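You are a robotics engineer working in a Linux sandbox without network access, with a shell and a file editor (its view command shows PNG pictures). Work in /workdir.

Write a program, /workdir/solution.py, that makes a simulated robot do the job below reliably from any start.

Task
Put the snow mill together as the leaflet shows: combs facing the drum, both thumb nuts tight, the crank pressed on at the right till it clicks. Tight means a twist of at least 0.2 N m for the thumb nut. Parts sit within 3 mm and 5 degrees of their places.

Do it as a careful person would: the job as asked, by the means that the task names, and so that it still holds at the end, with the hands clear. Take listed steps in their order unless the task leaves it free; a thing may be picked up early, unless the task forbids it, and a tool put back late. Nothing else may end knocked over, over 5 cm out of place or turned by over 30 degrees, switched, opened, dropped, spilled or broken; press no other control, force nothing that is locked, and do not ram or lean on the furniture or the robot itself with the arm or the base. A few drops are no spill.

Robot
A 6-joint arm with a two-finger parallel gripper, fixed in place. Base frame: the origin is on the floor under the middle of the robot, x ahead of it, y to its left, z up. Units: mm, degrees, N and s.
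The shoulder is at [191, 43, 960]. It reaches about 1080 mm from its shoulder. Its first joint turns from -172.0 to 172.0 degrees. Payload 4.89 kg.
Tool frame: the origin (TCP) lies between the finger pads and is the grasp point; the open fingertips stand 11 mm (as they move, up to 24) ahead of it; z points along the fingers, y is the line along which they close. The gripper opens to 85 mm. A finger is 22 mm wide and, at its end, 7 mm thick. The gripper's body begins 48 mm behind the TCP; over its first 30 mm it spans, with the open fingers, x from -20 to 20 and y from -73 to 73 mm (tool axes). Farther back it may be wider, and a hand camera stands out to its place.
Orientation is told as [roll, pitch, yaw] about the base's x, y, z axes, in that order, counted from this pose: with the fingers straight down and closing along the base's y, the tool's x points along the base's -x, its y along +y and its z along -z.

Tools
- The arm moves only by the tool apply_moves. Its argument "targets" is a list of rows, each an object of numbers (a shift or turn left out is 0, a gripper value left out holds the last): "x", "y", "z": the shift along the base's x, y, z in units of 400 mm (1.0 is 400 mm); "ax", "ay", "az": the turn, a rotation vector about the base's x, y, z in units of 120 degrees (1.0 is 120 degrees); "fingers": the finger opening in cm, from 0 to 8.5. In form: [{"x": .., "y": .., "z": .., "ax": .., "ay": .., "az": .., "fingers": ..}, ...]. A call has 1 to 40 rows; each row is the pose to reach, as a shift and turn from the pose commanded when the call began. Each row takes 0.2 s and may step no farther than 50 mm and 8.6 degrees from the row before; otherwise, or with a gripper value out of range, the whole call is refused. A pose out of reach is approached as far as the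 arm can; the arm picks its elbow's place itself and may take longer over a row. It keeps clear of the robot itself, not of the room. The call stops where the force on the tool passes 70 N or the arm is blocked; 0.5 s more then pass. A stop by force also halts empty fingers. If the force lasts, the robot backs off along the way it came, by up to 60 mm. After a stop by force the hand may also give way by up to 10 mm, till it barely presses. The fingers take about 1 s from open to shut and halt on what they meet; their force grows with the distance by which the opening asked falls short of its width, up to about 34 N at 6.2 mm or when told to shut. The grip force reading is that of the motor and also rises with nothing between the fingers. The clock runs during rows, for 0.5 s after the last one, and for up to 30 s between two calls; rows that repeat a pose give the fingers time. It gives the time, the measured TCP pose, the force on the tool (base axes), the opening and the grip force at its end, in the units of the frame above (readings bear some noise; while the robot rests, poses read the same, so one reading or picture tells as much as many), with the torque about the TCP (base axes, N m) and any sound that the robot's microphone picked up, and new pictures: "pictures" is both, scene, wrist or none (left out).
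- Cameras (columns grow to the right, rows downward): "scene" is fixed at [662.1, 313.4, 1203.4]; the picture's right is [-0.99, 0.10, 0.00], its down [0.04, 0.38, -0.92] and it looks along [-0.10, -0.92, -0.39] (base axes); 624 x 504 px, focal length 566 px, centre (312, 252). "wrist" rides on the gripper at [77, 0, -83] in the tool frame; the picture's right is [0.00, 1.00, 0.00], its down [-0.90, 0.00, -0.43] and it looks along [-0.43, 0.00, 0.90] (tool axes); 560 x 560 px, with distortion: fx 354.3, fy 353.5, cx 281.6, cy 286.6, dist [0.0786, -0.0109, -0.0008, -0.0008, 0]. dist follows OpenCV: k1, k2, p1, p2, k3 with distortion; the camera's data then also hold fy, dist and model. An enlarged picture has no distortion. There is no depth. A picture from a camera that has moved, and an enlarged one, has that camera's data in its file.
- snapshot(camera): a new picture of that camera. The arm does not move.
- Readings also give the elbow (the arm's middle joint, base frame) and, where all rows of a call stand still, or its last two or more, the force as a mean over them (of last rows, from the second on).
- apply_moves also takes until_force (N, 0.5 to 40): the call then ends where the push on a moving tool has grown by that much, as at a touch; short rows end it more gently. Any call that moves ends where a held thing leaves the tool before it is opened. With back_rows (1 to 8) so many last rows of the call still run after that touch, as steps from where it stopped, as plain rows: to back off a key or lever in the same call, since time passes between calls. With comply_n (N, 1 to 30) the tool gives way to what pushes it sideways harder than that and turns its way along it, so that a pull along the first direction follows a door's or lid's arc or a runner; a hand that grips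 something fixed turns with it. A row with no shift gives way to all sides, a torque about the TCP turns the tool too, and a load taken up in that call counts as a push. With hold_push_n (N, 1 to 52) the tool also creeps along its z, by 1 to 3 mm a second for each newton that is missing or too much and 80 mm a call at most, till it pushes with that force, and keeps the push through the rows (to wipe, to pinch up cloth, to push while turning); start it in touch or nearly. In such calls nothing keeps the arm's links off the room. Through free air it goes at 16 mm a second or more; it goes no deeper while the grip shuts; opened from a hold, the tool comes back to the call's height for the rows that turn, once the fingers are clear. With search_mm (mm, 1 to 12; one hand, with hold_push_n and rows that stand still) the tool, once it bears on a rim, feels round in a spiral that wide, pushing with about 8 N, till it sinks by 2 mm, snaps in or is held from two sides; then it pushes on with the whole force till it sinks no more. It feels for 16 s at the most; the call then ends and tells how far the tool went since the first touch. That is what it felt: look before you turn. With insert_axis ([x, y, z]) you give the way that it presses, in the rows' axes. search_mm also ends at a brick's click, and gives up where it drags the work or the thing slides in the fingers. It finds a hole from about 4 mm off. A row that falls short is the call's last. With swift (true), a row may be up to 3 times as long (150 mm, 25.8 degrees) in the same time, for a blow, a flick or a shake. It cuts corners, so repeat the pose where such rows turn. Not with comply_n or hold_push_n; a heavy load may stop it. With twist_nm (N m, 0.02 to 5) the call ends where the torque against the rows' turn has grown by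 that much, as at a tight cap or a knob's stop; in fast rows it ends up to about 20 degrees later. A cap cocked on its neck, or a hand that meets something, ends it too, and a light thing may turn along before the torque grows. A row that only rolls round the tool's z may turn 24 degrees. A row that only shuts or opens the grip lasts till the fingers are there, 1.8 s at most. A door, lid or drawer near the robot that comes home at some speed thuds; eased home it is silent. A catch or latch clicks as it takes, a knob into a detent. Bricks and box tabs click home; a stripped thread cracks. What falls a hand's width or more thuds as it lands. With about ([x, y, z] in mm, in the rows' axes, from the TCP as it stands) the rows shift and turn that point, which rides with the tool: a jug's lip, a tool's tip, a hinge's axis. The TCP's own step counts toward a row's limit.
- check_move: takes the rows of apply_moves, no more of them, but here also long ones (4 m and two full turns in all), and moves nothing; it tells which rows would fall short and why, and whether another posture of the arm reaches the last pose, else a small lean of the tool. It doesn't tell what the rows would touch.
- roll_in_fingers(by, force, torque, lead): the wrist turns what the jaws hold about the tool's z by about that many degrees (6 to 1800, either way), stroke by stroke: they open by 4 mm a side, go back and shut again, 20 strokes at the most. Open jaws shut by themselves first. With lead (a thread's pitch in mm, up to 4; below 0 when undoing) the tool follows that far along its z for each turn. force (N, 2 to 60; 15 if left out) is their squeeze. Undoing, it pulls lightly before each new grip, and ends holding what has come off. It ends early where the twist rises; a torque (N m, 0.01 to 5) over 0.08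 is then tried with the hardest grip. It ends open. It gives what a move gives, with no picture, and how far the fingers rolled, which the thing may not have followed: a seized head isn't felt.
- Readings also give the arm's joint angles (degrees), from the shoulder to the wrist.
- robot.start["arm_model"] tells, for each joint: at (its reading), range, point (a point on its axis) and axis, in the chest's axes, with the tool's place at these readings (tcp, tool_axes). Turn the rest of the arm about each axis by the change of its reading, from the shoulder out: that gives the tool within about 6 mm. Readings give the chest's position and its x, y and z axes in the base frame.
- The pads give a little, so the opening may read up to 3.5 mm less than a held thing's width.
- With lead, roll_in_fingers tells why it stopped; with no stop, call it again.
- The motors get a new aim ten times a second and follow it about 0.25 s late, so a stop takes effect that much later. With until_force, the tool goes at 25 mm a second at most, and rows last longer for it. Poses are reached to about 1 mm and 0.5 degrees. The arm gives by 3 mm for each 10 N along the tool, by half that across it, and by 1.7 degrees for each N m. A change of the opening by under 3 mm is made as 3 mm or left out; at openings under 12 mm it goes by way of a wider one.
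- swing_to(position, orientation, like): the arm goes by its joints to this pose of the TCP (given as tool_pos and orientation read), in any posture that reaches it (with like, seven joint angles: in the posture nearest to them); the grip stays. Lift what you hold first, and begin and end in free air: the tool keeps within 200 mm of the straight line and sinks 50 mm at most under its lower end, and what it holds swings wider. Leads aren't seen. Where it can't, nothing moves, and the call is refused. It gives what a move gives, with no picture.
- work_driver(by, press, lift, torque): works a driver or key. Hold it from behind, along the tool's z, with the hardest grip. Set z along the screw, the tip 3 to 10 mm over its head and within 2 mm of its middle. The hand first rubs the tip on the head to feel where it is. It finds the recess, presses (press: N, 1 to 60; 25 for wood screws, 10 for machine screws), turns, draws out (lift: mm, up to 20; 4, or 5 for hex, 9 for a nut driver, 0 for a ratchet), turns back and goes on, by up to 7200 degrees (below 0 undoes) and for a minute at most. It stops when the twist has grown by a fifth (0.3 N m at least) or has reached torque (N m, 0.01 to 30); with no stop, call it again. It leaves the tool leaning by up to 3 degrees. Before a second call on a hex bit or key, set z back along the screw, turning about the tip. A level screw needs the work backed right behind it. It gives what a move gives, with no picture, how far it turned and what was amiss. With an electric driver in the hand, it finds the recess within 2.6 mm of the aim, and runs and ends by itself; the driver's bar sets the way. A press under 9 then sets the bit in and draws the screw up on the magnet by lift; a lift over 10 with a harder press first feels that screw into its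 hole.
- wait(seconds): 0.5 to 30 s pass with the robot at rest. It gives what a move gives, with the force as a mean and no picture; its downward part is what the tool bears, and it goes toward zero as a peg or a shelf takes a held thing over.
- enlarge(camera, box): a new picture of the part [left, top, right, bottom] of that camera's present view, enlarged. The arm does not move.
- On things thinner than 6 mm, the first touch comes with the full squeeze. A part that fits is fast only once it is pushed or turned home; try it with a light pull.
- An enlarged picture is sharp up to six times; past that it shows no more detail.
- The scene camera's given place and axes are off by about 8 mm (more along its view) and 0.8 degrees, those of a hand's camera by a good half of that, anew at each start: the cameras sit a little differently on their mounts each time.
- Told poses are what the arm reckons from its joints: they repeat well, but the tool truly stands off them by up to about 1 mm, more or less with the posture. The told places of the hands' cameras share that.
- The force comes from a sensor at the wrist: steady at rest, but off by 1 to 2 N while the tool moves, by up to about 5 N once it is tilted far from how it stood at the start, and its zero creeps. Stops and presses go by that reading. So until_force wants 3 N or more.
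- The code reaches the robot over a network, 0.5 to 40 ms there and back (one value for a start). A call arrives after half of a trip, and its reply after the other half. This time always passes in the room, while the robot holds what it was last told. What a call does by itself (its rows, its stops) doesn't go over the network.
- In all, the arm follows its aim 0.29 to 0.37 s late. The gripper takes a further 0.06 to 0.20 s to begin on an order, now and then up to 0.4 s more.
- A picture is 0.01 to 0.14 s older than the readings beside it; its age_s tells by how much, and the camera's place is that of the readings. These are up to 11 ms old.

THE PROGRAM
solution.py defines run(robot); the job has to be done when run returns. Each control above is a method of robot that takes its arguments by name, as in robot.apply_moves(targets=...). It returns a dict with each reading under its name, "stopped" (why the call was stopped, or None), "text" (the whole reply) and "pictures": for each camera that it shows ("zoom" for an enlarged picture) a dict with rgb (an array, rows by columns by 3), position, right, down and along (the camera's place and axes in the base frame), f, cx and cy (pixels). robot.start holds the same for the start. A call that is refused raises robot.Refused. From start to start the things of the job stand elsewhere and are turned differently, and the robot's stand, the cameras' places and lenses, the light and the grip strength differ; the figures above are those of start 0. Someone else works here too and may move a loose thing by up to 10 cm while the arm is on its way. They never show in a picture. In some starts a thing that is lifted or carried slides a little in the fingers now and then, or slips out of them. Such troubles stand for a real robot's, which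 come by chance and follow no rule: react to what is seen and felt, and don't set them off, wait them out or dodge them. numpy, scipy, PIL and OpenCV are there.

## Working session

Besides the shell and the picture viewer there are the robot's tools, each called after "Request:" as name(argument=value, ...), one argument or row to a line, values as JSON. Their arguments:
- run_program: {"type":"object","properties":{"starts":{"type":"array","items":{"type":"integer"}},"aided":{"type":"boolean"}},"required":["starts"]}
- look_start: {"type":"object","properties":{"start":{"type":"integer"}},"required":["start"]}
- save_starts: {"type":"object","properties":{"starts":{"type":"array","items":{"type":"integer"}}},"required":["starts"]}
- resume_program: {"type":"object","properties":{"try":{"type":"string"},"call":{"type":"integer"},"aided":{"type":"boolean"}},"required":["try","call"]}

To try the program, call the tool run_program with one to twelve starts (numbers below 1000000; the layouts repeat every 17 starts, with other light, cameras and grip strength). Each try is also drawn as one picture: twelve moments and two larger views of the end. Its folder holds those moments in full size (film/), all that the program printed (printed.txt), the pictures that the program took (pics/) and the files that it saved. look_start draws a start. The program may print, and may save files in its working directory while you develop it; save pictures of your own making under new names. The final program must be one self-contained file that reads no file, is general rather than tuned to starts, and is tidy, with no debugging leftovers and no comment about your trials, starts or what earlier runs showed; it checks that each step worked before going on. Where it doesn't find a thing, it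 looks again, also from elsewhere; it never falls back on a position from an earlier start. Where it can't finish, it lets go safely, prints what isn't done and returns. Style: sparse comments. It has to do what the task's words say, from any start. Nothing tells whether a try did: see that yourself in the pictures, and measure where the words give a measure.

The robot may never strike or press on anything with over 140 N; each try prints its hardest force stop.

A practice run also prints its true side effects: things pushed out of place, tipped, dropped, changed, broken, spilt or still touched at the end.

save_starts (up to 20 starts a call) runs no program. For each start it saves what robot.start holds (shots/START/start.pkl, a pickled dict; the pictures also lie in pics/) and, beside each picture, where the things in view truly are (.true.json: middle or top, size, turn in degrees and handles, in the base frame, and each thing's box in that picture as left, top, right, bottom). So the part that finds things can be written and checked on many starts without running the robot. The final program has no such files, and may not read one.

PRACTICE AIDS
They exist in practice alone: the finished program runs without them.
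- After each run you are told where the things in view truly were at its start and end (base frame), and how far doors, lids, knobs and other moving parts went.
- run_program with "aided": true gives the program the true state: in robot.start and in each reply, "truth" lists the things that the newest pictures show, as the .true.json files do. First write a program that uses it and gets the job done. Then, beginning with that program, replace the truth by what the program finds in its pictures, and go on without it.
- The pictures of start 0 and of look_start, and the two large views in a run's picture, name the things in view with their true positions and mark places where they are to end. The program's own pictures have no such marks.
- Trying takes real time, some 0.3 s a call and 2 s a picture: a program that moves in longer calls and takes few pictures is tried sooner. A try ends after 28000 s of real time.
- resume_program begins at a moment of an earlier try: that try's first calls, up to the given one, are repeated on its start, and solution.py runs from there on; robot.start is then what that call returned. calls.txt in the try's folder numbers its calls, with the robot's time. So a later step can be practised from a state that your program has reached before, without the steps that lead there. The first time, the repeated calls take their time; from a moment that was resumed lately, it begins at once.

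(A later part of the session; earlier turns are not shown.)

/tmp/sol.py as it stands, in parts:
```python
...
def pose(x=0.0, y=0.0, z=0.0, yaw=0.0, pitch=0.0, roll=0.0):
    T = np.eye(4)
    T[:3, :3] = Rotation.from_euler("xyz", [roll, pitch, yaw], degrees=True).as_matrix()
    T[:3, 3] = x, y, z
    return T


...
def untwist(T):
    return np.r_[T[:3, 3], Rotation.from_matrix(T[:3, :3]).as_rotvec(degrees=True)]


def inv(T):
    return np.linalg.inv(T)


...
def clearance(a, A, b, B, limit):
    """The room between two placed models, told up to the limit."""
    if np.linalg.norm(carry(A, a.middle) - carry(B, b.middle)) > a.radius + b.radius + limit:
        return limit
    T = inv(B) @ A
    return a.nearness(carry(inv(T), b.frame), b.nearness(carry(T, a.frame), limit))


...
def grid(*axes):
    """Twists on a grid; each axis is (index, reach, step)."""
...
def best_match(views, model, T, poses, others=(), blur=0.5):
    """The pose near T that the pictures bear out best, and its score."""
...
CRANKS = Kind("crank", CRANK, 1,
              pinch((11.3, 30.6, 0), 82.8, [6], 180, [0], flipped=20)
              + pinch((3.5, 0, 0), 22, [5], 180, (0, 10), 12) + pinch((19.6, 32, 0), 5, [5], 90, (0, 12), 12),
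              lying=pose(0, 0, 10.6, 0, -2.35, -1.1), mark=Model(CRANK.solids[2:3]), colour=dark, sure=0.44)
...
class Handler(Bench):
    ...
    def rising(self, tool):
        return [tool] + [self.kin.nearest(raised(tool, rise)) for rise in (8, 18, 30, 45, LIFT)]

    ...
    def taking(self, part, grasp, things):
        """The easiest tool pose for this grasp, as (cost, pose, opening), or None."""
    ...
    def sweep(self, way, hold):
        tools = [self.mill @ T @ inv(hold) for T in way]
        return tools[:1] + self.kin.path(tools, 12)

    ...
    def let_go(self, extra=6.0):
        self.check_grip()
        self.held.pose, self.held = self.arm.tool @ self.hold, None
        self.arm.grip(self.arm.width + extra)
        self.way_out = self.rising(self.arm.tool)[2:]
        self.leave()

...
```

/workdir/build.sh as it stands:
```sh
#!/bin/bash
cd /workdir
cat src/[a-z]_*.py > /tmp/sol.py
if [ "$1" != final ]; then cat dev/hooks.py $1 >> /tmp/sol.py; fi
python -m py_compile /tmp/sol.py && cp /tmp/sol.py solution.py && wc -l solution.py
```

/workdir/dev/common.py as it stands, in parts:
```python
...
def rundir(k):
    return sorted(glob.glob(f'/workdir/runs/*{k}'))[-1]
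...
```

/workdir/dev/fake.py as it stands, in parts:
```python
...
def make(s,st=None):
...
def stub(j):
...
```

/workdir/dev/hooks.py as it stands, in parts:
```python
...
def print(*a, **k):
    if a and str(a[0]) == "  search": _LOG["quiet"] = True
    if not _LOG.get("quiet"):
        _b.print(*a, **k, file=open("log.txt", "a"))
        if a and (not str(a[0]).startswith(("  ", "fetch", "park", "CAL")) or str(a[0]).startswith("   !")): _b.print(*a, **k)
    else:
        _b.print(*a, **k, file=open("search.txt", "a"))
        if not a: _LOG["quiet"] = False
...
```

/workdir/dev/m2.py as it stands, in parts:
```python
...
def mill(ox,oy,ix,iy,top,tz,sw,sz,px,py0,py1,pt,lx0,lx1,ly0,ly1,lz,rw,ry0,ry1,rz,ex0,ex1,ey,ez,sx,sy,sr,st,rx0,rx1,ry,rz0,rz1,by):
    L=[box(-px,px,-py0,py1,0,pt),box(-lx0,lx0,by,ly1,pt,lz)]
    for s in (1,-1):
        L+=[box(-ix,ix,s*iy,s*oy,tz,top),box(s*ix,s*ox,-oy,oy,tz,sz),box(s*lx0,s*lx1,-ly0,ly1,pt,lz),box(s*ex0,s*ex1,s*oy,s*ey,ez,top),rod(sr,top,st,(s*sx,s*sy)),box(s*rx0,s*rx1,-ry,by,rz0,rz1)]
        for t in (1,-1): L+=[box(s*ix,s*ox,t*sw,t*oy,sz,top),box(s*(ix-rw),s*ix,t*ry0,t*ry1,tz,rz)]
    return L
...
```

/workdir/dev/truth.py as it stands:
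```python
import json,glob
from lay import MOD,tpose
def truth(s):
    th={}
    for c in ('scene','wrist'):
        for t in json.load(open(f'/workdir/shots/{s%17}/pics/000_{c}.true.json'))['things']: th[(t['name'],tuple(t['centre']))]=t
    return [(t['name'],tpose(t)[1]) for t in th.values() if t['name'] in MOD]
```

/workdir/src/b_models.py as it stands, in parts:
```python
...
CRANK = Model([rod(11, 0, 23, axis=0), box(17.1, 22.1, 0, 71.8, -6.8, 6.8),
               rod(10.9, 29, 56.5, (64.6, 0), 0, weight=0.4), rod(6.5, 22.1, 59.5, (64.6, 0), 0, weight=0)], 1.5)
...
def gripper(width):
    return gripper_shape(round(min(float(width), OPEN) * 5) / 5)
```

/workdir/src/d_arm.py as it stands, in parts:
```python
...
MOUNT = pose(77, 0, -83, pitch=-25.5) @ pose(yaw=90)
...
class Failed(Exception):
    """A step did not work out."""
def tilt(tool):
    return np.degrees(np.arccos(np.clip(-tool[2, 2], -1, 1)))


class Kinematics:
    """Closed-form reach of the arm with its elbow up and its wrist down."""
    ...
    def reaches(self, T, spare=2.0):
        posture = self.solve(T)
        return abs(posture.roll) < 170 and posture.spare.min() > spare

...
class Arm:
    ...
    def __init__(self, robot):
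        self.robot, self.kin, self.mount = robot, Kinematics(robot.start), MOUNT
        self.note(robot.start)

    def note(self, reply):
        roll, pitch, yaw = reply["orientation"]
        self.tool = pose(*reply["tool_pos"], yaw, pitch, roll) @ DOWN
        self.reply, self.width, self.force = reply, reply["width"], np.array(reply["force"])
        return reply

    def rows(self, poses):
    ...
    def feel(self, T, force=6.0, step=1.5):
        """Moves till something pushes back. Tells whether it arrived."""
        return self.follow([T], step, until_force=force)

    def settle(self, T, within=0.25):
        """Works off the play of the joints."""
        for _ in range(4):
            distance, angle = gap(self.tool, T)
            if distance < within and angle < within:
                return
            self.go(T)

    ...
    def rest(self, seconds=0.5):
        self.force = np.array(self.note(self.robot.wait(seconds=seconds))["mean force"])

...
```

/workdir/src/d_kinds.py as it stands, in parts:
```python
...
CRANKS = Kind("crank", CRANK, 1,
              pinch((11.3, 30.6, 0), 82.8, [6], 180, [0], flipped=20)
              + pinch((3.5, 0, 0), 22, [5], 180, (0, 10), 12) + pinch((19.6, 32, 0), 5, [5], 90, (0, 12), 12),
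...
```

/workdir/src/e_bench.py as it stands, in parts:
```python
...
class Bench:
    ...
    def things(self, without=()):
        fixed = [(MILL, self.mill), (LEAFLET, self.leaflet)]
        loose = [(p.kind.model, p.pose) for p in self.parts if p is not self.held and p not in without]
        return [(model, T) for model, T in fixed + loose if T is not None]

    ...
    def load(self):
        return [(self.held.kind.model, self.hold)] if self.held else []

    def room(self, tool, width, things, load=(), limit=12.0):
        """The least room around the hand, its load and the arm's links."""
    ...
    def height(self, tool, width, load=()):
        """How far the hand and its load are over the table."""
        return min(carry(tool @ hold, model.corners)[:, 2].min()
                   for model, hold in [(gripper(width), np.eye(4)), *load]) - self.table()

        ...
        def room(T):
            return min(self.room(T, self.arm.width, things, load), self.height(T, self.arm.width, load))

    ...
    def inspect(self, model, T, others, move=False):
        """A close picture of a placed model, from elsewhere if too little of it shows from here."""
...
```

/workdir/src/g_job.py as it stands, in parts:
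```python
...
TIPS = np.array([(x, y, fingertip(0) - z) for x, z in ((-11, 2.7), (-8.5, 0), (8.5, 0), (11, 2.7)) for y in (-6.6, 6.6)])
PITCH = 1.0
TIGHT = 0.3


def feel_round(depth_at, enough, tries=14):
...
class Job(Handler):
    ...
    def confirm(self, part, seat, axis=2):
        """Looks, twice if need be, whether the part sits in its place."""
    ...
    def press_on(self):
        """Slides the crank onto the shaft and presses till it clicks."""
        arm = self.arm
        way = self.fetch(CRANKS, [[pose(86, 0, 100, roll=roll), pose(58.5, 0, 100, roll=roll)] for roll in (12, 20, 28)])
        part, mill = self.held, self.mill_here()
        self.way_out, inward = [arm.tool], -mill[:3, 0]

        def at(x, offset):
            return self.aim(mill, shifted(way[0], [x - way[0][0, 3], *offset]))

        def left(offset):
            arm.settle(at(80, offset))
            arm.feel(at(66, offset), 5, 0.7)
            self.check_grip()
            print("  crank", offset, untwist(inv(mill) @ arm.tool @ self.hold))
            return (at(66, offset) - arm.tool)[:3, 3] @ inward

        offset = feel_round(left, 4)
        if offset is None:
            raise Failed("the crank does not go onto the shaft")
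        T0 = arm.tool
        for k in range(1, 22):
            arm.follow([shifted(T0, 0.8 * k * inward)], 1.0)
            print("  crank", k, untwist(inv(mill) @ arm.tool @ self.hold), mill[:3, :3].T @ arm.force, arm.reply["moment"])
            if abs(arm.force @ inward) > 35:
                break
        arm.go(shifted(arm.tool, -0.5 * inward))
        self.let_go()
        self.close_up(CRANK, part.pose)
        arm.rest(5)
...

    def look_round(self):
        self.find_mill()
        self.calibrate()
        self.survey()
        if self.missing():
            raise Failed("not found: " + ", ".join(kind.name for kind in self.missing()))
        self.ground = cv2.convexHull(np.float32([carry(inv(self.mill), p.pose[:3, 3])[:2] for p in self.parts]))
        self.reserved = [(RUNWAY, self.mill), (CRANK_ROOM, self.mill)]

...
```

View /workdir/start0/pics/000_scene.png

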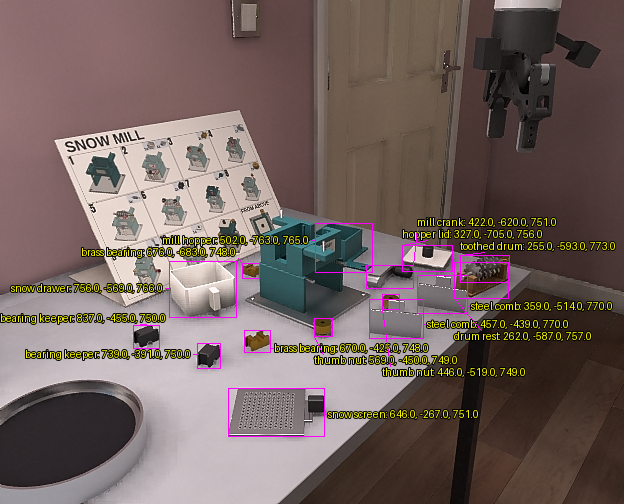

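```bash
cd /workdir/dev && cat > t9.py <<'EOF'
from fake import *
L=pickle.load(open(rundir('018_start1')+'/log.pkl','rb'))
print(len(L['states']))
st=L['states'][12]
j=stub(make(1,st))
part=[p for p in j.parts if p.kind is CRANKS][0]
print([(p.kind.name,p.seated) for p in j.parts])
for gi,grasp in enumerate(CRANKS.grasps[:2]):
    tool=part.pose@inv(grasp.hold)
    print('grasp',gi,'tilt',tilt(tool),'height',j.height(tool,grasp.width),'reach',j.kin.reaches(tool),'own',[round(clearance(gripper(85),T,CRANK,part.pose,2),2) for T in j.rising(tool)],'room',[round(j.room(T,85,j.things([part]),limit=4),1) for T in j.rising(tool)])
    print(j.taking(part,grasp,j.things([part])) is not None)
    for roll in (0,12,20,28):
        way=[pose(86,0,100,roll=roll),pose(58.5,0,100,roll=roll)]
        tools=j.sweep(way,grasp.hold)
        print(roll,[j.kin.reaches(T) for T in tools],round(tilt(tools[-1])))
        for m,T in j.things([part]):
            c=[round(j.room(U,grasp.width,[(m,T)],limit=6),1) for U in tools+j.rising(tools[-1])]
            if min(c)<6: print('   ',next(n for n,v in globals().items() if v is m),c)
EOF
python t9.py
```

```text
Traceback (most recent call last):
  File "/workdir/dev/t9.py", line 3, in <module>
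    print(len(L['states']))
              ~^^^^^^^^^^
KeyError: 'states'
```

```bash
cd /workdir && ls runs/018_start1 runs/020_start1 runs/018_start1/pics | head -60; cat runs/020_start1/log.txt | tail -40
```

```text
runs/018_start1:
calls.txt
film
film.png
log.pkl
pics
printed.txt
search.txt
solution.py

runs/018_start1/pics:
000_scene.json
000_scene.png
000_wrist.json
000_wrist.png
001_scene.json
001_scene.png
009_zoom.json
009_zoom.png
016_zoom.json
016_zoom.png
020_zoom.json
020_zoom.png
025_zoom.json
025_zoom.png
030_zoom.json
030_zoom.png
034_zoom.json
034_zoom.png
039_zoom.json
039_zoom.png
045_zoom.json
045_zoom.png
048_zoom.json
048_zoom.png
052_zoom.json
052_zoom.png
056_zoom.json
056_zoom.png
061_zoom.json
061_zoom.png
065_zoom.json
065_zoom.png
070_zoom.json
070_zoom.png
074_zoom.json
074_zoom.png
079_zoom.json
079_zoom.png
088_zoom.json
088_zoom.png
104_zoom.json
104_zoom.png
117_zoom.json
117_zoom.png
135_zoom.json
135_zoom.png
138_zoom.json
138_zoom.png
140_zoom.jsoncat: runs/020_start1/log.txt: No such file or directory
```

```bash
cd /workdir/dev && sed -i 's/^L=pickle.*$//; s/^print(len(L.*$//; s/^st=L.*$//; s/^j=stub(make(1,st))/j=stub(make(int(sys.argv[1])))\nfor name,step,*args in list(j.steps())[:12]: j.started=None; step(*args)/' t9.py && python t9.py 1 | tail -32; cat ../runs/020_start1/printed.txt | tail -30
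```

```text
    MILL [6, 6, 6, np.float64(-1.8), np.float64(-1.8), np.float64(1.9), 6, 6, 6, 6]
    BEARING [6, 6, 6, np.float64(3.0), np.float64(3.0), np.float64(3.0), np.float64(5.0), 6, 6, 6]
    KEEPER [6, 6, 6, np.float64(3.0), np.float64(3.0), np.float64(3.0), np.float64(3.0), np.float64(3.0), 6, 6]
    DRUM [6, np.float64(5.8), np.float64(5.8), np.float64(5.8), np.float64(5.8), np.float64(2.0), np.float64(4.9), 6, 6, 6]
    HOPPER [6, 6, np.float64(3.3), np.float64(-5.9), np.float64(-5.9), np.float64(-1.7), np.float64(2.6), np.float64(2.6), 6, 6]
grasp 1 tilt 2.59457537948816 height 3.213311346194928 reach True own [np.float64(0.84), np.float64(1.15), 2, 2, 2, 2] room [4, 4, 4, 4, 4, 4]
True
0 [np.True_, np.True_, np.True_, np.True_] 0
    BEARING [6, 6, 6, np.float64(3.0), np.float64(3.0), np.float64(4.0), 6, 6, 6, 6]
    KEEPER [6, 6, 6, np.float64(3.0), np.float64(3.0), np.float64(3.0), np.float64(3.0), np.float64(5.2), 6, 6]
    DRUM [6, np.float64(5.8), np.float64(5.8), np.float64(5.8), np.float64(5.8), np.float64(5.8), 6, 6, 6, 6]
    HOPPER [6, 6, 6, np.float64(2.6), np.float64(2.6), np.float64(2.6), np.float64(2.6), np.float64(3.1), 6, 6]
    NUT [6, 6, 6, np.float64(-1.6), np.float64(-1.6), np.float64(-1.6), np.float64(5.4), 6, 6, 6]
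12 [np.True_, np.True_, np.True_, np.True_] 12
    MILL [6, 6, 6, np.float64(3.8), np.float64(3.8), 6, 6, 6, 6, 6]
    BEARING [6, 6, 6, np.float64(3.0), np.float64(3.0), np.float64(3.0), 6, 6, 6, 6]
    KEEPER [6, 6, 6, np.float64(3.0), np.float64(3.0), np.float64(3.0), np.float64(3.0), np.float64(3.1), 6, 6]
    DRUM [6, np.float64(5.8), np.float64(5.8), np.float64(5.8), np.float64(5.8), np.float64(4.1), 6, 6, 6, 6]
    HOPPER [6, 6, np.float64(3.3), np.float64(0.2), np.float64(0.2), np.float64(2.6), np.float64(2.6), np.float64(2.6), 6, 6]
    NUT [6, 6, 6, np.float64(3.7), np.float64(3.7), 6, 6, 6, 6, 6]
20 [np.True_, np.True_, np.True_, np.True_] 20
    MILL [6, 6, 6, np.float64(-1.0), np.float64(-1.0), 6, 6, 6, 6, 6]
    BEARING [6, 6, 6, np.float64(3.0), np.float64(3.0), np.float64(3.0), np.float64(5.7), 6, 6, 6]
    KEEPER [6, 6, 6, np.float64(3.0), np.float64(3.0), np.float64(3.0), np.float64(3.0), np.float64(3.0), 6, 6]
    DRUM [6, np.float64(5.8), np.float64(5.8), np.float64(5.8), np.float64(5.8), np.float64(3.1), np.float64(5.9), 6, 6, 6]
    HOPPER [6, 6, np.float64(3.3), np.float64(-4.2), np.float64(-4.2), np.float64(2.6), np.float64(2.6), np.float64(2.6), 6, 6]
28 [np.True_, np.True_, np.True_, np.True_] 28
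    MILL [6, 6, 6, np.float64(-1.8), np.float64(-1.8), np.float64(1.9), 6, 6, 6, 6]
    BEARING [6, 6, 6, np.float64(3.0), np.float64(3.0), np.float64(3.0), np.float64(5.0), 6, 6, 6]
    KEEPER [6, 6, 6, np.float64(3.0), np.float64(3.0), np.float64(3.0), np.float64(3.0), np.float64(3.0), 6, 6]
    DRUM [6, np.float64(5.8), np.float64(5.8), np.float64(5.8), np.float64(5.8), np.float64(2.0), np.float64(4.9), 6, 6, 6]
    HOPPER [6, 6, np.float64(3.3), np.float64(-5.9), np.float64(-5.9), np.float64(-1.7), np.float64(2.6), np.float64(2.6), 6, 6]
[  69.12    0.27  116.35 -179.87   -0.82   -2.82]
1 [ 69.12   0.27 116.35] [ 1.56  0.45 -0.6 ] [-0.06  0.14 -0.02]
2 [ 67.71   0.41 116.65] [ 3.75  0.62 -2.06] [-0.1   0.17 -0.03]
3 [ 67.71   0.41 116.65] [ 4.76  0.33 -0.81] [-0.11  0.18 -0.04]
4 [ 67.56   0.41 116.65] [10.42  2.07 -1.42] [-0.16  0.21 -0.04]
5 [ 67.42   0.27 116.65] [15.91  3.41 -0.15] [-0.06  0.23 -0.05]
6 [ 66.57  -0.01 116.65] [21.78  5.23 -0.36] [-0.1   0.34 -0.32]
7 [ 66.5    0.06 116.65] [28.76  3.94 -1.18] [-0.02  0.36 -0.38]
8 [ 66.5    0.06 116.65] [39.65  3.1   0.11] [-0.06  0.47 -0.49]
Traceback (most recent call last):
  File "solution.py", line 1495, in run
    arm.picture(carry(arm.tool,[[-40,-40,20],[40,40,20]]))
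    ~~~~~~~~~~~^^^^^^^^^^^^^^^^^^^^^^^^^^^^^^^^^^^^^^^^^^^
  File "solution.py", line 764, in picture
    optics = self.robot.start["pictures"]["wrist"]
             ~~~~~~~~~~~~~~~~~~~~~~~~~~~~^^^^^^^^^
KeyError: 'wrist'
```

```bash
cd /workdir/dev && sed -i 's/for roll in (0,12,20,28)/for roll in (4,6,8,10,12)/; s/CRANKS.grasps\[:2\]/CRANKS.grasps[:1]/; s/c=\[round(j.room(U,grasp.width,\[(m,T)\],limit=6),1)/c=[round(float(j.room(U,grasp.width,[(m,T)],limit=6)),1)/' t9.py && sed -i 's/pinch((11.3, 30.6, 0), 82.8/pinch((12, 30.6, 0), 82.8/' ../src/d_kinds.py && python t9.py 1 | grep -A60 "^grasp 0" | grep -v "BEARING\|KEEPER\|DRUM"
```

```text
grasp 0 tilt 2.59457537948816 height 3.242013963315685 reach True own [np.float64(0.85), np.float64(1.15), 2, 2, 2, 2] room [4, 4, 4, 4, 4, 4]
True
4 [np.True_, np.True_, np.True_, np.True_] 4
    HOPPER [6.0, 6.0, 4.3, 3.3, 3.3, 3.3, 3.3, 3.3, 6.0, 6.0]
    NUT [6.0, 6.0, 6.0, -0.9, -0.9, 1.6, 6.0, 6.0, 6.0, 6.0]
6 [np.True_, np.True_, np.True_, np.True_] 6
    HOPPER [6.0, 6.0, 4.0, 3.3, 3.3, 3.3, 3.3, 3.3, 6.0, 6.0]
    NUT [6.0, 6.0, 6.0, -0.9, -0.9, 4.2, 6.0, 6.0, 6.0, 6.0]
8 [np.True_, np.True_, np.True_, np.True_] 8
    HOPPER [6.0, 6.0, 4.0, 2.4, 2.4, 3.3, 3.3, 3.3, 6.0, 6.0]
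    NUT [6.0, 6.0, 6.0, -0.8, -0.8, 6.0, 6.0, 6.0, 6.0, 6.0]
10 [np.True_, np.True_, np.True_, np.True_] 10
    MILL [6.0, 6.0, 6.0, 4.7, 4.7, 6.0, 6.0, 6.0, 6.0, 6.0]
    HOPPER [6.0, 6.0, 4.0, 1.3, 1.3, 3.3, 3.3, 3.3, 6.0, 6.0]
    NUT [6.0, 6.0, 6.0, 1.4, 1.4, 6.0, 6.0, 6.0, 6.0, 6.0]
12 [np.True_, np.True_, np.True_, np.True_] 12
    MILL [6.0, 6.0, 6.0, 3.8, 3.8, 6.0, 6.0, 6.0, 6.0, 6.0]
    HOPPER [6.0, 6.0, 4.0, 0.2, 0.2, 3.3, 3.3, 3.3, 6.0, 6.0]
    NUT [6.0, 6.0, 6.0, 3.7, 3.7, 6.0, 6.0, 6.0, 6.0, 6.0]
```

```bash
cd /workdir && sed -i 's/pinch((12, 30.6, 0), 82.8, \[6\]/pinch((12, 30.6, 0), 82.8, [4.5]/' src/d_kinds.py && sed -i 's/for roll in (12, 20, 28)/for roll in (8, 10, 6)/' src/g_job.py && cd dev && python fake.py 1 3 && cd .. && ./build.sh
```

```text
1 8 s; bearing 4.3 12 35.2;   span 150 -160 5.5;   span 60 -20 5.5
3 6 s;   span 150 -160 5.5;   span 50 -30 5.5
1713 solution.py
```

Request:
run_program(
  starts=[1],
)

```text
start 1: the program ran to its end; ended at 1346 s after 798 calls; force stops 0; side effects: sm hopper is still touched; picture: runs/021_start1/film.png
truly, at the start (base frame, mm): snow screen middle [353.0, -430.0, 751.0], turned 109.0 degrees; snow drawer middle [492.0, -709.0, 766.0], turned 38.0 degrees; brass bearing middle [490.0, -468.0, 748.0], turned 45.0 degrees; bearing keeper middle [564.0, -632.0, 750.0], turned -43.0 degrees; steel comb middle [239.0, -531.0, 770.0], turned -124.0 degrees; brass bearing middle [256.0, -703.0, 748.0], turned -77.0 degrees; bearing keeper middle [588.0, -495.0, 750.0], turned 91.0 degrees; steel comb middle [154.0, -601.0, 770.0], turned -131.0 degrees; toothed drum middle [27.0, -672.0, 773.0], turned 128.0 degrees; mill hopper middle [269.0, -848.0, 765.0], turned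 -50.0 degrees; hopper lid middle [84.0, -767.0, 756.0], turned 151.0 degrees; thumb nut middle [453.0, -577.0, 749.0], turned -179.0 degrees; thumb nut middle [419.0, -517.0, 749.0], turned 113.0 degrees; mill crank middle [165.0, -684.0, 751.0], turned -137.0 degrees; drum rest middle [33.0, -666.0, 757.0], turned -142.0 degrees
truly, at the end (base frame, mm): snow screen middle [370.0, -638.0, 817.0], turned -135.0 degrees; snow drawer middle [371.0, -641.0, 772.0], turned -135.0 degrees; brass bearing middle [346.0, -679.0, 832.0], turned 45.0 degrees; bearing keeper middle [411.0, -614.0, 850.0], turned 45.0 degrees; brass bearing middle [411.0, -614.0, 832.0], turned -135.0 degrees; bearing keeper middle [346.0, -679.0, 850.0], turned 45.0 degrees; toothed drum middle [372.0, -652.0, 840.0], turned 135.0 degrees; mill hopper middle [378.0, -647.0, 885.0], turned 45.0 degrees; hopper lid middle [84.0, -767.0, 756.0], turned 151.0 degrees; thumb nut middle [350.0, -565.0, 873.0], turned -146.0 degrees; thumb nut middle [406.0, -729.0, 873.0], turned 103.0 degrees; mill crank middle [314.0, -711.0, 808.0], turned -43.0 degrees; leaflet middle [593.0, -862.0, 873.0], turned -135.0 degrees; drum rest middle [33.0, -666.0, 757.0], turned -142.0 degrees
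   ! the arm stopped short: out of reach (call 798, view 73)
   ! no way to bring the crank to the mill (call 798, view 73)
   ! no way to bring the crank to the mill (call 798, view 73)
   ! no way to bring the crank to the mill (call 798, view 73)
   ! no way to bring the crank to the mill (call 798, view 73)
   ! no way to bring the crank to the mill (call 798, view 73)
   ! no way to bring the crank to the mill (call 798, view 73)
   ! no way to bring the crank to the mill (call 798, view 73)
FAILED Failed('no way to bring the crank to the mill') [('run', 1644), ('_nattempt', 1712), ('attempt', 1637), ('attempt', 1634), ('press_on', 1569), ('fetch', 1351)]
cpu 84
```

```bash
cd /workdir && cut -c1-220 runs/021_start1/log.txt | awk '/== step 10/{p=1} p'
```

```text
  == step 10 call 487 view 62
fetch thumb nut 0.0 0 43.2
  locate thumb nut 0.8 [-0.46 -0.11 -0.08  0.    0.   -6.25]
  grip thumb nut 24.8 27.2 [-0.3 -1.1  0. ]
  regard [0.63 0.56] [-0.19 -0.03  0.02 -0.02 -0.31  0.  ] [-0.46 -0.42 -0.58]
  mill [-0.11  0.12 -0.01 -0.   -0.   -0.02] 0.77
  lower [0. 0.] [ 0.    0.03  6.9   0.05 -0.14 -0.17]
  span 160 -150 6.903639025366601
  stroke -150 150 [-2.   3.4  2.6] [0.23, 0.02, 0.01] 24.8
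  stroke -150 460 [-2.6  4.5  3. ] [0.19, 0.06, 0.02] 24.8
  stroke -150 770 [-2.9  2.4 -0.2] [0.15, 0.04, 0.03] 24.8
  stroke -150 1079 [-2.8  4.   2.8] [0.15, 0.03, 0.02] 24.8
  stroke -150 1389 [-3.8  1.2  4.2] [0.17, 0.04, 0.02] 24.8
  stroke -150 1700 [-5.1  4.3  0. ] [0.28, 0.06, 0.03] 24.8
  stroke -150 2010 [ 0.4 -0.5  2.1] [0.12, 0.01, 0.03] 24.8
   ~ 941.4 589 {'stopped': 'stopped in row 19: the torque grew by the amount asked; the commanded pose is now the measured one'}
  stroke 43 2127 [-0.9 -0.6 -0.4] [0.17, -0.02, -0.09] 24.8
   ~ 958.0 593 {'stopped': 'stopped in row 35: the torque grew by the amount asked; the commanded pose is now the measured one'}
  stroke 111 2176 [ 0.  -0.2 -0.2] [0.1, 0.04, -0.21] 24.8
  confirm thumb nut [-0.18 -0.3   0.7   0.2  -0.09  0.01] 0.92 0.84
  == step 11 call 598 view 66
fetch thumb nut 4.9 8 35.2
  locate thumb nut 0.77 [ 0.02 -0.51 -0.14 -0.   -0.    5.68]
  grip thumb nut 26.9 27.2 [-0.2 -0.7  0.2]
  regard [0.76 0.68] [ 0.01 -0.03  0.03 -0.17  0.2   0.01] [-0.59 -0.86 -0.25]
  mill [ 0.27  0.69  0.15 -0.   -0.03  0.09] 0.83
  lower [0. 0.] [-0.05 -0.19  7.02  0.22  0.19 -0.16]
  span 120 -80 7.022756169254535
  stroke -80 80 [-0.1 -0.6 -0.4] [0.03, 0.0, 0.01] 26.9
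  stroke -80 280 [-0.5 -1.1  3.1] [0.01, -0.12, 0.02] 24.8
  stroke -80 480 [-0.1 -1.   0. ] [0.05, -0.03, 0.01] 26.9
  stroke -80 680 [ 0.1 -1.8  2.6] [0.04, -0.07, 0.0] 24.8
  stroke -80 880 [2.6 0.9 3.4] [0.14, -0.03, 0.01] 26.9
  stroke -80 1080 [-0.3 -0.3  0.5] [-0.09, -0.07, 0.04] 24.8
  stroke -80 1280 [ 0.1 -1.   0.7] [0.01, -0.03, 0.01] 26.9
  stroke -80 1480 [-0.8  2.5  2.8] [0.0, -0.07, 0.01] 24.8
  stroke -80 1680 [-1.6 -0.2  5.4] [0.04, -0.14, 0.04] 26.9
  stroke -80 1880 [ 0.3 -5.3  2.7] [0.08, 0.01, 0.03] 24.8
  stroke -80 2080 [ 0.1 -0.6 -6.2] [0.09, -0.06, 0.0] 26.9
   ~ 1261.4 734 {'stopped': 'stopped in row 10: the torque grew by the amount asked; the commanded pose is now the measured one'}
  stroke 68 2132 [-0.9 -0.4  0. ] [0.14, -0.12, -0.05] 24.8
   ~ 1276.7 742 {'stopped': 'stopped in row 26: the torque grew by the amount asked; the commanded pose is now the measured one'}
  stroke 86 2166 [-0.4  0.3 -0.3] [0.1, -0.05, -0.2] 24.8
  confirm thumb nut [ 0.14  0.77  0.45 -0.13 -0.01 -0.06] 0.93 0.83
  == step 12 call 747 view 70
fetch crank 3.0 3 85.0
  locate crank 0.6 [-0.06 -0.38 -0.05 -0.05  0.03 -1.21]
  grip crank 83.3 82.8 [ 0.2 -0.2  2.5]
  regard [0.71 0.61] [-0.77  0.27  0.21  0.42  1.19 -0.18] [-0.76 -1.21  0.15]
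  mill [-0.4  -0.14 -0.1   0.02  0.    0.03] 0.72
  crank [0. 0.] [ 66.34  -0.69 100.77   9.84  -0.03   0.09]
  crank 1 [ 65.    -0.08 100.12   9.74  -0.03   0.09] [ 1.63 -0.5  -1.3 ] [0.12, -0.18, 0.02]
  crank 2 [ 65.03  -0.61 100.36  10.14   0.14  -0.33] [ 0.64  0.07 -2.8 ] [0.06, -0.1, -0.02]
  crank 3 [ 63.64  -0.76 101.     9.74  -0.11   0.3 ] [ 1.98  0.14 -2.3 ] [0.13, -0.13, 0.04]
  crank 4 [ 63.57  -0.69 101.     9.74  -0.11   0.3 ] [ 1.56  0.14 -2.6 ] [0.11, -0.11, 0.03]
  crank 5 [ 62.42  -1.03 100.18  10.24   0.04  -0.22] [ 1.49  1.06 -1.8 ] [0.06, -0.03, 0.01]
  crank 6 [ 61.45  -1.06 100.41   9.64   0.19   0.28] [ 3.11  0.57 -2.3 ] [0.04, -0.06, 0.05]
  crank 7 [ 60.53  -0.32 101.28  10.04  -0.44  -0.08] [ 3.82  0.14 -2.8 ] [0.0, -0.12, 0.03]
  crank 8 [ 60.39  -0.49 100.54   9.74   0.1    0.38] [ 3.04  0.78 -2.6 ] [0.04, -0.08, -0.04]
   ~ 1330.8 786 {'heard': 'snap'}
  crank 9 [ 59.35  -0.08 100.62   9.84  -0.24  -0.09] [ 3.89  0.35 -2.9 ] [0.03, -0.05, 0.04]
  crank 10 [ 59.38  -0.53 101.24   9.84  -0.14  -0.  ] [ 6.86  2.33 -3.49] [0.0, -0.07, -0.07]
  crank 11 [ 59.36  -1.04 101.34   9.84  -0.13   0.1 ] [11.46  3.67 -2.59] [0.05, -0.07, -0.02]
  crank 12 [ 59.2   -0.94 101.42   9.84  -0.21   0.31] [16.27  2.68 -3.09] [0.06, -0.11, 0.17]
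  crank 13 [ 56.97  -0.48 100.83   9.94   0.08   0.18] [20.15  1.76 -1.68] [0.05, -0.07, 0.32]
  crank 14 [ 55.57  -1.23 101.03   9.94   0.07   0.08] [20.37  3.1  -1.48] [0.06, -0.06, 0.28]
  crank 15 [ 55.55  -0.99 101.11   9.94  -0.01   0.29] [23.55  1.05 -1.68] [0.06, -0.15, 0.44]
  crank 16 [ 55.42  -1.08 101.07   9.74  -0.19   0.51] [29.35  1.76 -1.38] [0.01, -0.13, 0.73]
  crank 17 [ 55.54  -0.91 100.92   9.64  -0.19   0.61] [34.01 -1.22 -1.17] [0.06, -0.14, 0.86]
  crank 18 [ 55.43  -0.96 100.91   9.74   0.01   0.59] [42.29  3.24 -2.07] [0.1, -0.05, 1.37]
   ! the arm stopped short: out of reach (call 798, view 73)
   ! no way to bring the crank to the mill (call 798, view 73)
   ! no way to bring the crank to the mill (call 798, view 73)
   ! no way to bring the crank to the mill (call 798, view 73)
   ! no way to bring the crank to the mill (call 798, view 73)
   ! no way to bring the crank to the mill (call 798, view 73)
   ! no way to bring the crank to the mill (call 798, view 73)
   ! no way to bring the crank to the mill (call 798, view 73)
FAILED Failed('no way to bring the crank to the mill') [('run', 1644), ('_nattempt', 1712), ('attempt', 1637), ('attempt', 1634), ('press_on', 1569), ('fetch', 1351)]
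cpu 84
```

View /workdir/runs/021_start1/film.png

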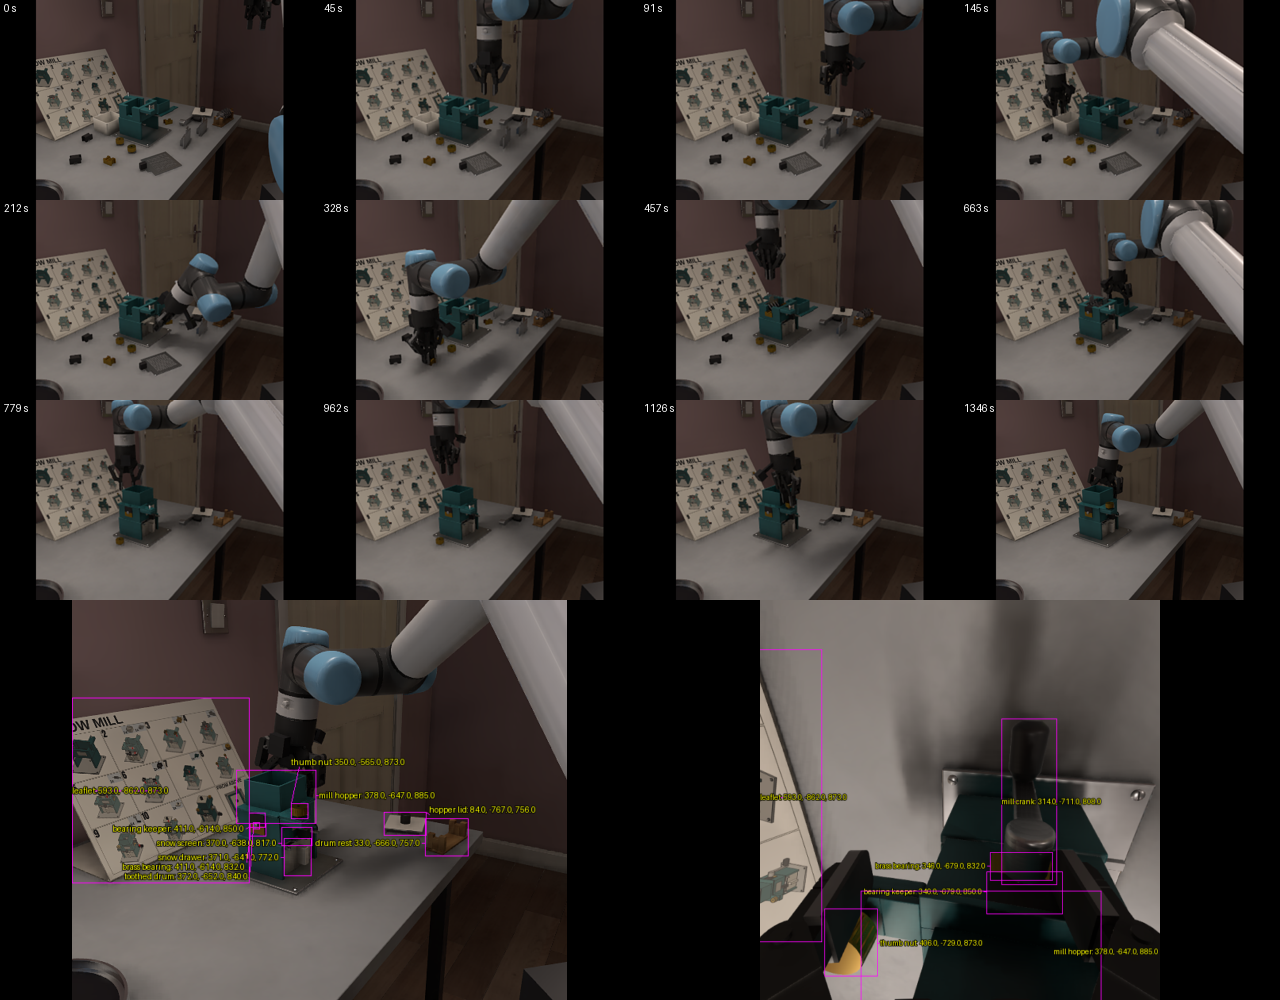

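```bash
cd /workdir && cut -c1-160 runs/021_start1/log.txt | awk '/== step 10/{exit} 1' | grep -v "^   ~"
```

```text
CAL [ 378.1  -647.02  739.28    0.03    0.06 -135.01] [-0.07  0.48 -1.04  0.02 -0.07  0.02] 0.7925221896964161
  == step 0 call 68 view 17
park comb [220. -48.   0.   0.   0.   0.] 0.2
  locate comb 0.64 [-0.6  -0.   -0.1  -0.02 -0.    0.06]
  grip comb 3.9 4 [-0.7  0.3  0.4]
  regard [0.6  0.51] [-0.06 -0.07  0.07 -0.05 -0.48  0.06] [-0.04  0.3  -1.65]
fetch drawer 1.0 0 28
  locate drawer 0.78 [-0.08  0.43  0.2   0.01 -0.   -0.15]
  grip drawer 12.0 12 [-0.3 -0.5  0.6]
  regard [0.98 0.87] [ 0.28  0.   -0.52 -0.1   0.01  0.04] [ 0.   -0.26 -0.28]
  regard [0.96 0.86] [ 0.01 -0.08  0.06  0.13  0.04  0.05] [-0.06  0.36 -0.36]
  mill [ 0.  0.  0.  0. -0. -0.] 0.0
  slid [0. 0.] (np.float64(0.6251896528213164), np.float64(0.3646896522018234))
  push 35 2.374810068712016 [-2.   0.1  1.7]
  confirm drawer [-0.25  3.95 -0.03  1.09  0.78  0.4 ] 0.68 0.62
  confirm drawer [-0.3  -0.15  0.09 -0.02  0.09  0.86] 0.71 0.65
  == step 1 call 146 view 25
fetch screen 1.3 0 27.2
  locate screen 0.85 [ 0.21  0.21 -0.44 -0.    0.    0.03]
  grip screen 12.0 11.2 [ 0.6 -0.3  0.8]
  regard [0.78 0.7 ] [-0.69  0.05 -0.44  0.13 -0.23 -0.13] [ 0.1  -0.14 -0.96]
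  regard [0.67 0.61] [-0.1   0.02  0.19  0.01  0.27 -0.06] [ 0.03  0.34 -0.85]
  mill [-0.28 -0.03 -0.19  0.01  0.02 -0.  ] 0.8
  slid [0. 0.] (np.float64(0.7945521213763439), np.float64(0.40799385818744505))
  push 15 0.5403395277520197 [-0.7  0.  -0.4]
  confirm screen [-0.   -0.55 -0.1  -0.42 -0.14  0.05] 0.62 0.34
  == step 2 call 195 view 30
fetch bearing 0.1 0 35.2
  locate bearing 0.49 [0.39 0.28 0.15 0.   0.   0.09]
  grip bearing 19.1 19.2 [-0.1  0.2 -0.1]
  regard [0.6  0.54] [ 0.04 -0.   -0.24  0.34  0.22 -0.09] [ 0.68  0.49 -0.43]
  mill [-0.2   0.24  0.23 -0.01  0.01  0.03] 0.71
  lower [0. 0.] [-0.66 -0.17 -0.16 -0.12  0.2  -0.24]
  confirm bearing [-0.62 -0.03  0.6  -0.19 -0.17 -0.22] 0.95 0.47
  == step 3 call 232 view 34
fetch bearing 0.5 0 35.2
  locate bearing 0.57 [-0.47 -0.08  0.07 -0.   -0.    0.24]
  grip bearing 19.1 19.2 [-0.5  0.1  0.8]
  regard [0.6  0.54] [-0.55 -0.05 -0.11  0.04  0.51 -0.14] [-0.3  -0.08 -0.05]
  mill [ 0.22 -0.03  0.26 -0.01 -0.04  0.  ] 0.78
  lower [0. 0.] [ 0.53  0.23 -0.04  0.16 -0.15 -0.06]
  confirm bearing [ 0.55 -0.12  0.37 -0.11  0.02 -0.04] 0.96 0.46
  == step 4 call 269 view 38
fetch comb 1.0 0 20
  locate comb 0.64 [-0.19  0.22 -0.01 -0.    0.   -0.29]
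  grip comb 3.9 4 [0.  0.2 0. ]
  regard [0.64 0.6 ] [-0.3   0.01 -0.4  -0.04 -0.27  0.08] [-0.38  0.09 -1.15]
  mill [ 0.19 -0.18 -0.09 -0.01 -0.03 -0.06] 0.82
  lower [0. 0.] [-0.07 -0.73 -0.12 -0.08  0.12 -0.12]
  confirm comb [-0.17  1.07  0.05  0.78  0.56  0.77] 0.79 0.58
  == step 5 call 307 view 42
fetch comb 0.2 0 20
  locate comb 0.6 [-0.44 -0.08 -0.08 -0.02 -0.    0.28]
  grip comb 3.9 4 [-0.4  0.5  0.3]
  regard [0.62 0.56] [-0.09  0.    0.06  0.09 -0.33  0.01] [-0.69 -0.09 -1.35]
  mill [-0.16  0.01  0.21 -0.01 -0.02 -0.03] 0.82
  lower [0. 0.] [-0.11  0.41 -0.2   0.16 -0.11  0.12]
  confirm comb [-0.19  0.59 -0.09  0.31 -0.04  0.55] 0.88 0.52
  == step 6 call 344 view 46
fetch drum 0.2 0 85.0
  locate drum 0.5 [-0.03  0.12 -0.09 -0.   -0.    0.23]
  grip drum 70.4 71 [ 0.1 -0.4  0.2]
  regard [0.44 0.4 ] [-0.11  0.02 -0.   -0.06 -0.15  0.04] [-0.19  0.27 -2.98]
  mill [ 0.13  0.13  0.21 -0.04  0.01  0.  ] 0.71
  lower [0. 0.] [ 0.26 -0.08  0.04 -0.02 -0.09  0.06]
  confirm drum [ 0.5   0.2  -0.16 -0.01 -0.1  -0.01] 0.79 0.37
  == step 7 call 377 view 50
fetch keeper 0.2 0 35.2
  locate keeper 0.56 [-0.37 -0.12  0.12 -0.   -0.   -0.65]
  grip keeper 19.1 19.2 [ 0.1 -0.9 -0.3]
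  regard [0.55 0.49] [-0.09 -0.03 -0.36  0.02  0.19 -0.21] [ 0.15 -0.73  0.19]
  mill [-0.32  0.    0.13 -0.02  0.02  0.  ] 0.72
  lower [0. 0.] [-0.28 -0.21  5.22  0.08  0.12 -0.18]
  confirm keeper [-0.13 -0.28  0.06  0.02 -0.23 -0.24] 0.88 0.51
  == step 8 call 413 view 54
fetch keeper 0.3 0 35.2
  locate keeper 0.57 [-0.27 -0.78  0.19  0.    0.   -0.09]
  grip keeper 19.1 19.2 [-0.2 -0.7 -0.4]
  regard [0.56 0.5 ] [ 0.47 -0.03 -0.36  0.19  0.27 -0.02] [ 0.04 -0.17  0.1 ]
  mill [ 0.36  0.11  0.07 -0.04 -0.03  0.01] 0.8
  lower [0. 0.] [-0.21  0.26  4.45  0.06 -0.1   0.22]
  confirm keeper [-0.1  -0.41 -0.55  0.17 -0.02 -0.15] 0.92 0.54
  == step 9 call 450 view 58
fetch hopper 0.2 0 85.0
  locate hopper 0.75 [-0.42  0.4  -0.61  0.01 -0.03  0.  ]
  grip hopper 78.0 78 [-0.3 -1.1 -0.1]
  regard [0.8  0.72] [-0.52  0.09  0.03  0.14 -0.14  0.22] [ 0.29 -0.63 -1.87]
  mill [ 0.24 -0.13  0.07 -0.01  0.    0.01] 0.89
  lower [0. 0.] [ 0.14  0.37  0.09  0.12 -0.08 -0.12]
  confirm hopper [ 0.52  0.04 -0.3  -0.01 -0.21 -0.27] 0.87 0.74
```

```bash
cd /workdir && python - <<'EOF'
import re
p='src/g_job.py'; s=open(p).read()
a=s.index("        T0 = arm.tool\n"); b=s.index("    def look_round")
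s=s[:a]+'''        for force in (8, 14, 24):
            if "snap" not in arm.sounds:
                arm.feel(at(56, offset), force, 0.5)
                print("  press", force, untwist(inv(mill) @ arm.tool @ self.hold), arm.sounds)
        if "snap" not in arm.sounds:
            raise Failed("the crank does not click")
        arm.settle(at(HUB, offset))
        self.let_go()
        arm.rest(3)
        seats = [pose(HUB, 0, 100, roll=roll) for roll in range(-170, 20, 10)]
        others = self.things([part])
        view = self.inspect(CRANK, self.mill @ seats[8], others)
        T, _ = max((best_match([view], CRANK, self.mill @ T, self.mill @ T @ grid((3, 5, 1)), others) for T in seats),
                   key=lambda found: found[1])
        print("  hangs", untwist(inv(self.mill) @ T), _)
        self.confirm(part, inv(self.mill) @ T, 0)

'''+s[b:]
s=s.replace("        self.way_out, inward = [arm.tool], -mill[:3, 0]\n","        self.way_out, inward, arm.sounds = [arm.tool], -mill[:3, 0], \"\"\n")
s=s.replace("PITCH = 1.0\nTIGHT = 0.3\n","PITCH = 1.0\nTIGHT = 0.32\nHUB = 59.8\n")
open(p,'w').write(s)
p='src/d_arm.py'; s=open(p).read()
s=s.replace("self.robot, self.kin, self.mount = robot, Kinematics(robot.start), MOUNT\n","self.robot, self.kin, self.mount, self.sounds = robot, Kinematics(robot.start), MOUNT, \"\"\n")
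s=s.replace("        return reply\n","        self.sounds += str(reply.get(\"heard\") or \"\")\n        return reply\n")
open(p,'w').write(s)
EOF
./build.sh
```

```text
1720 solution.py
```

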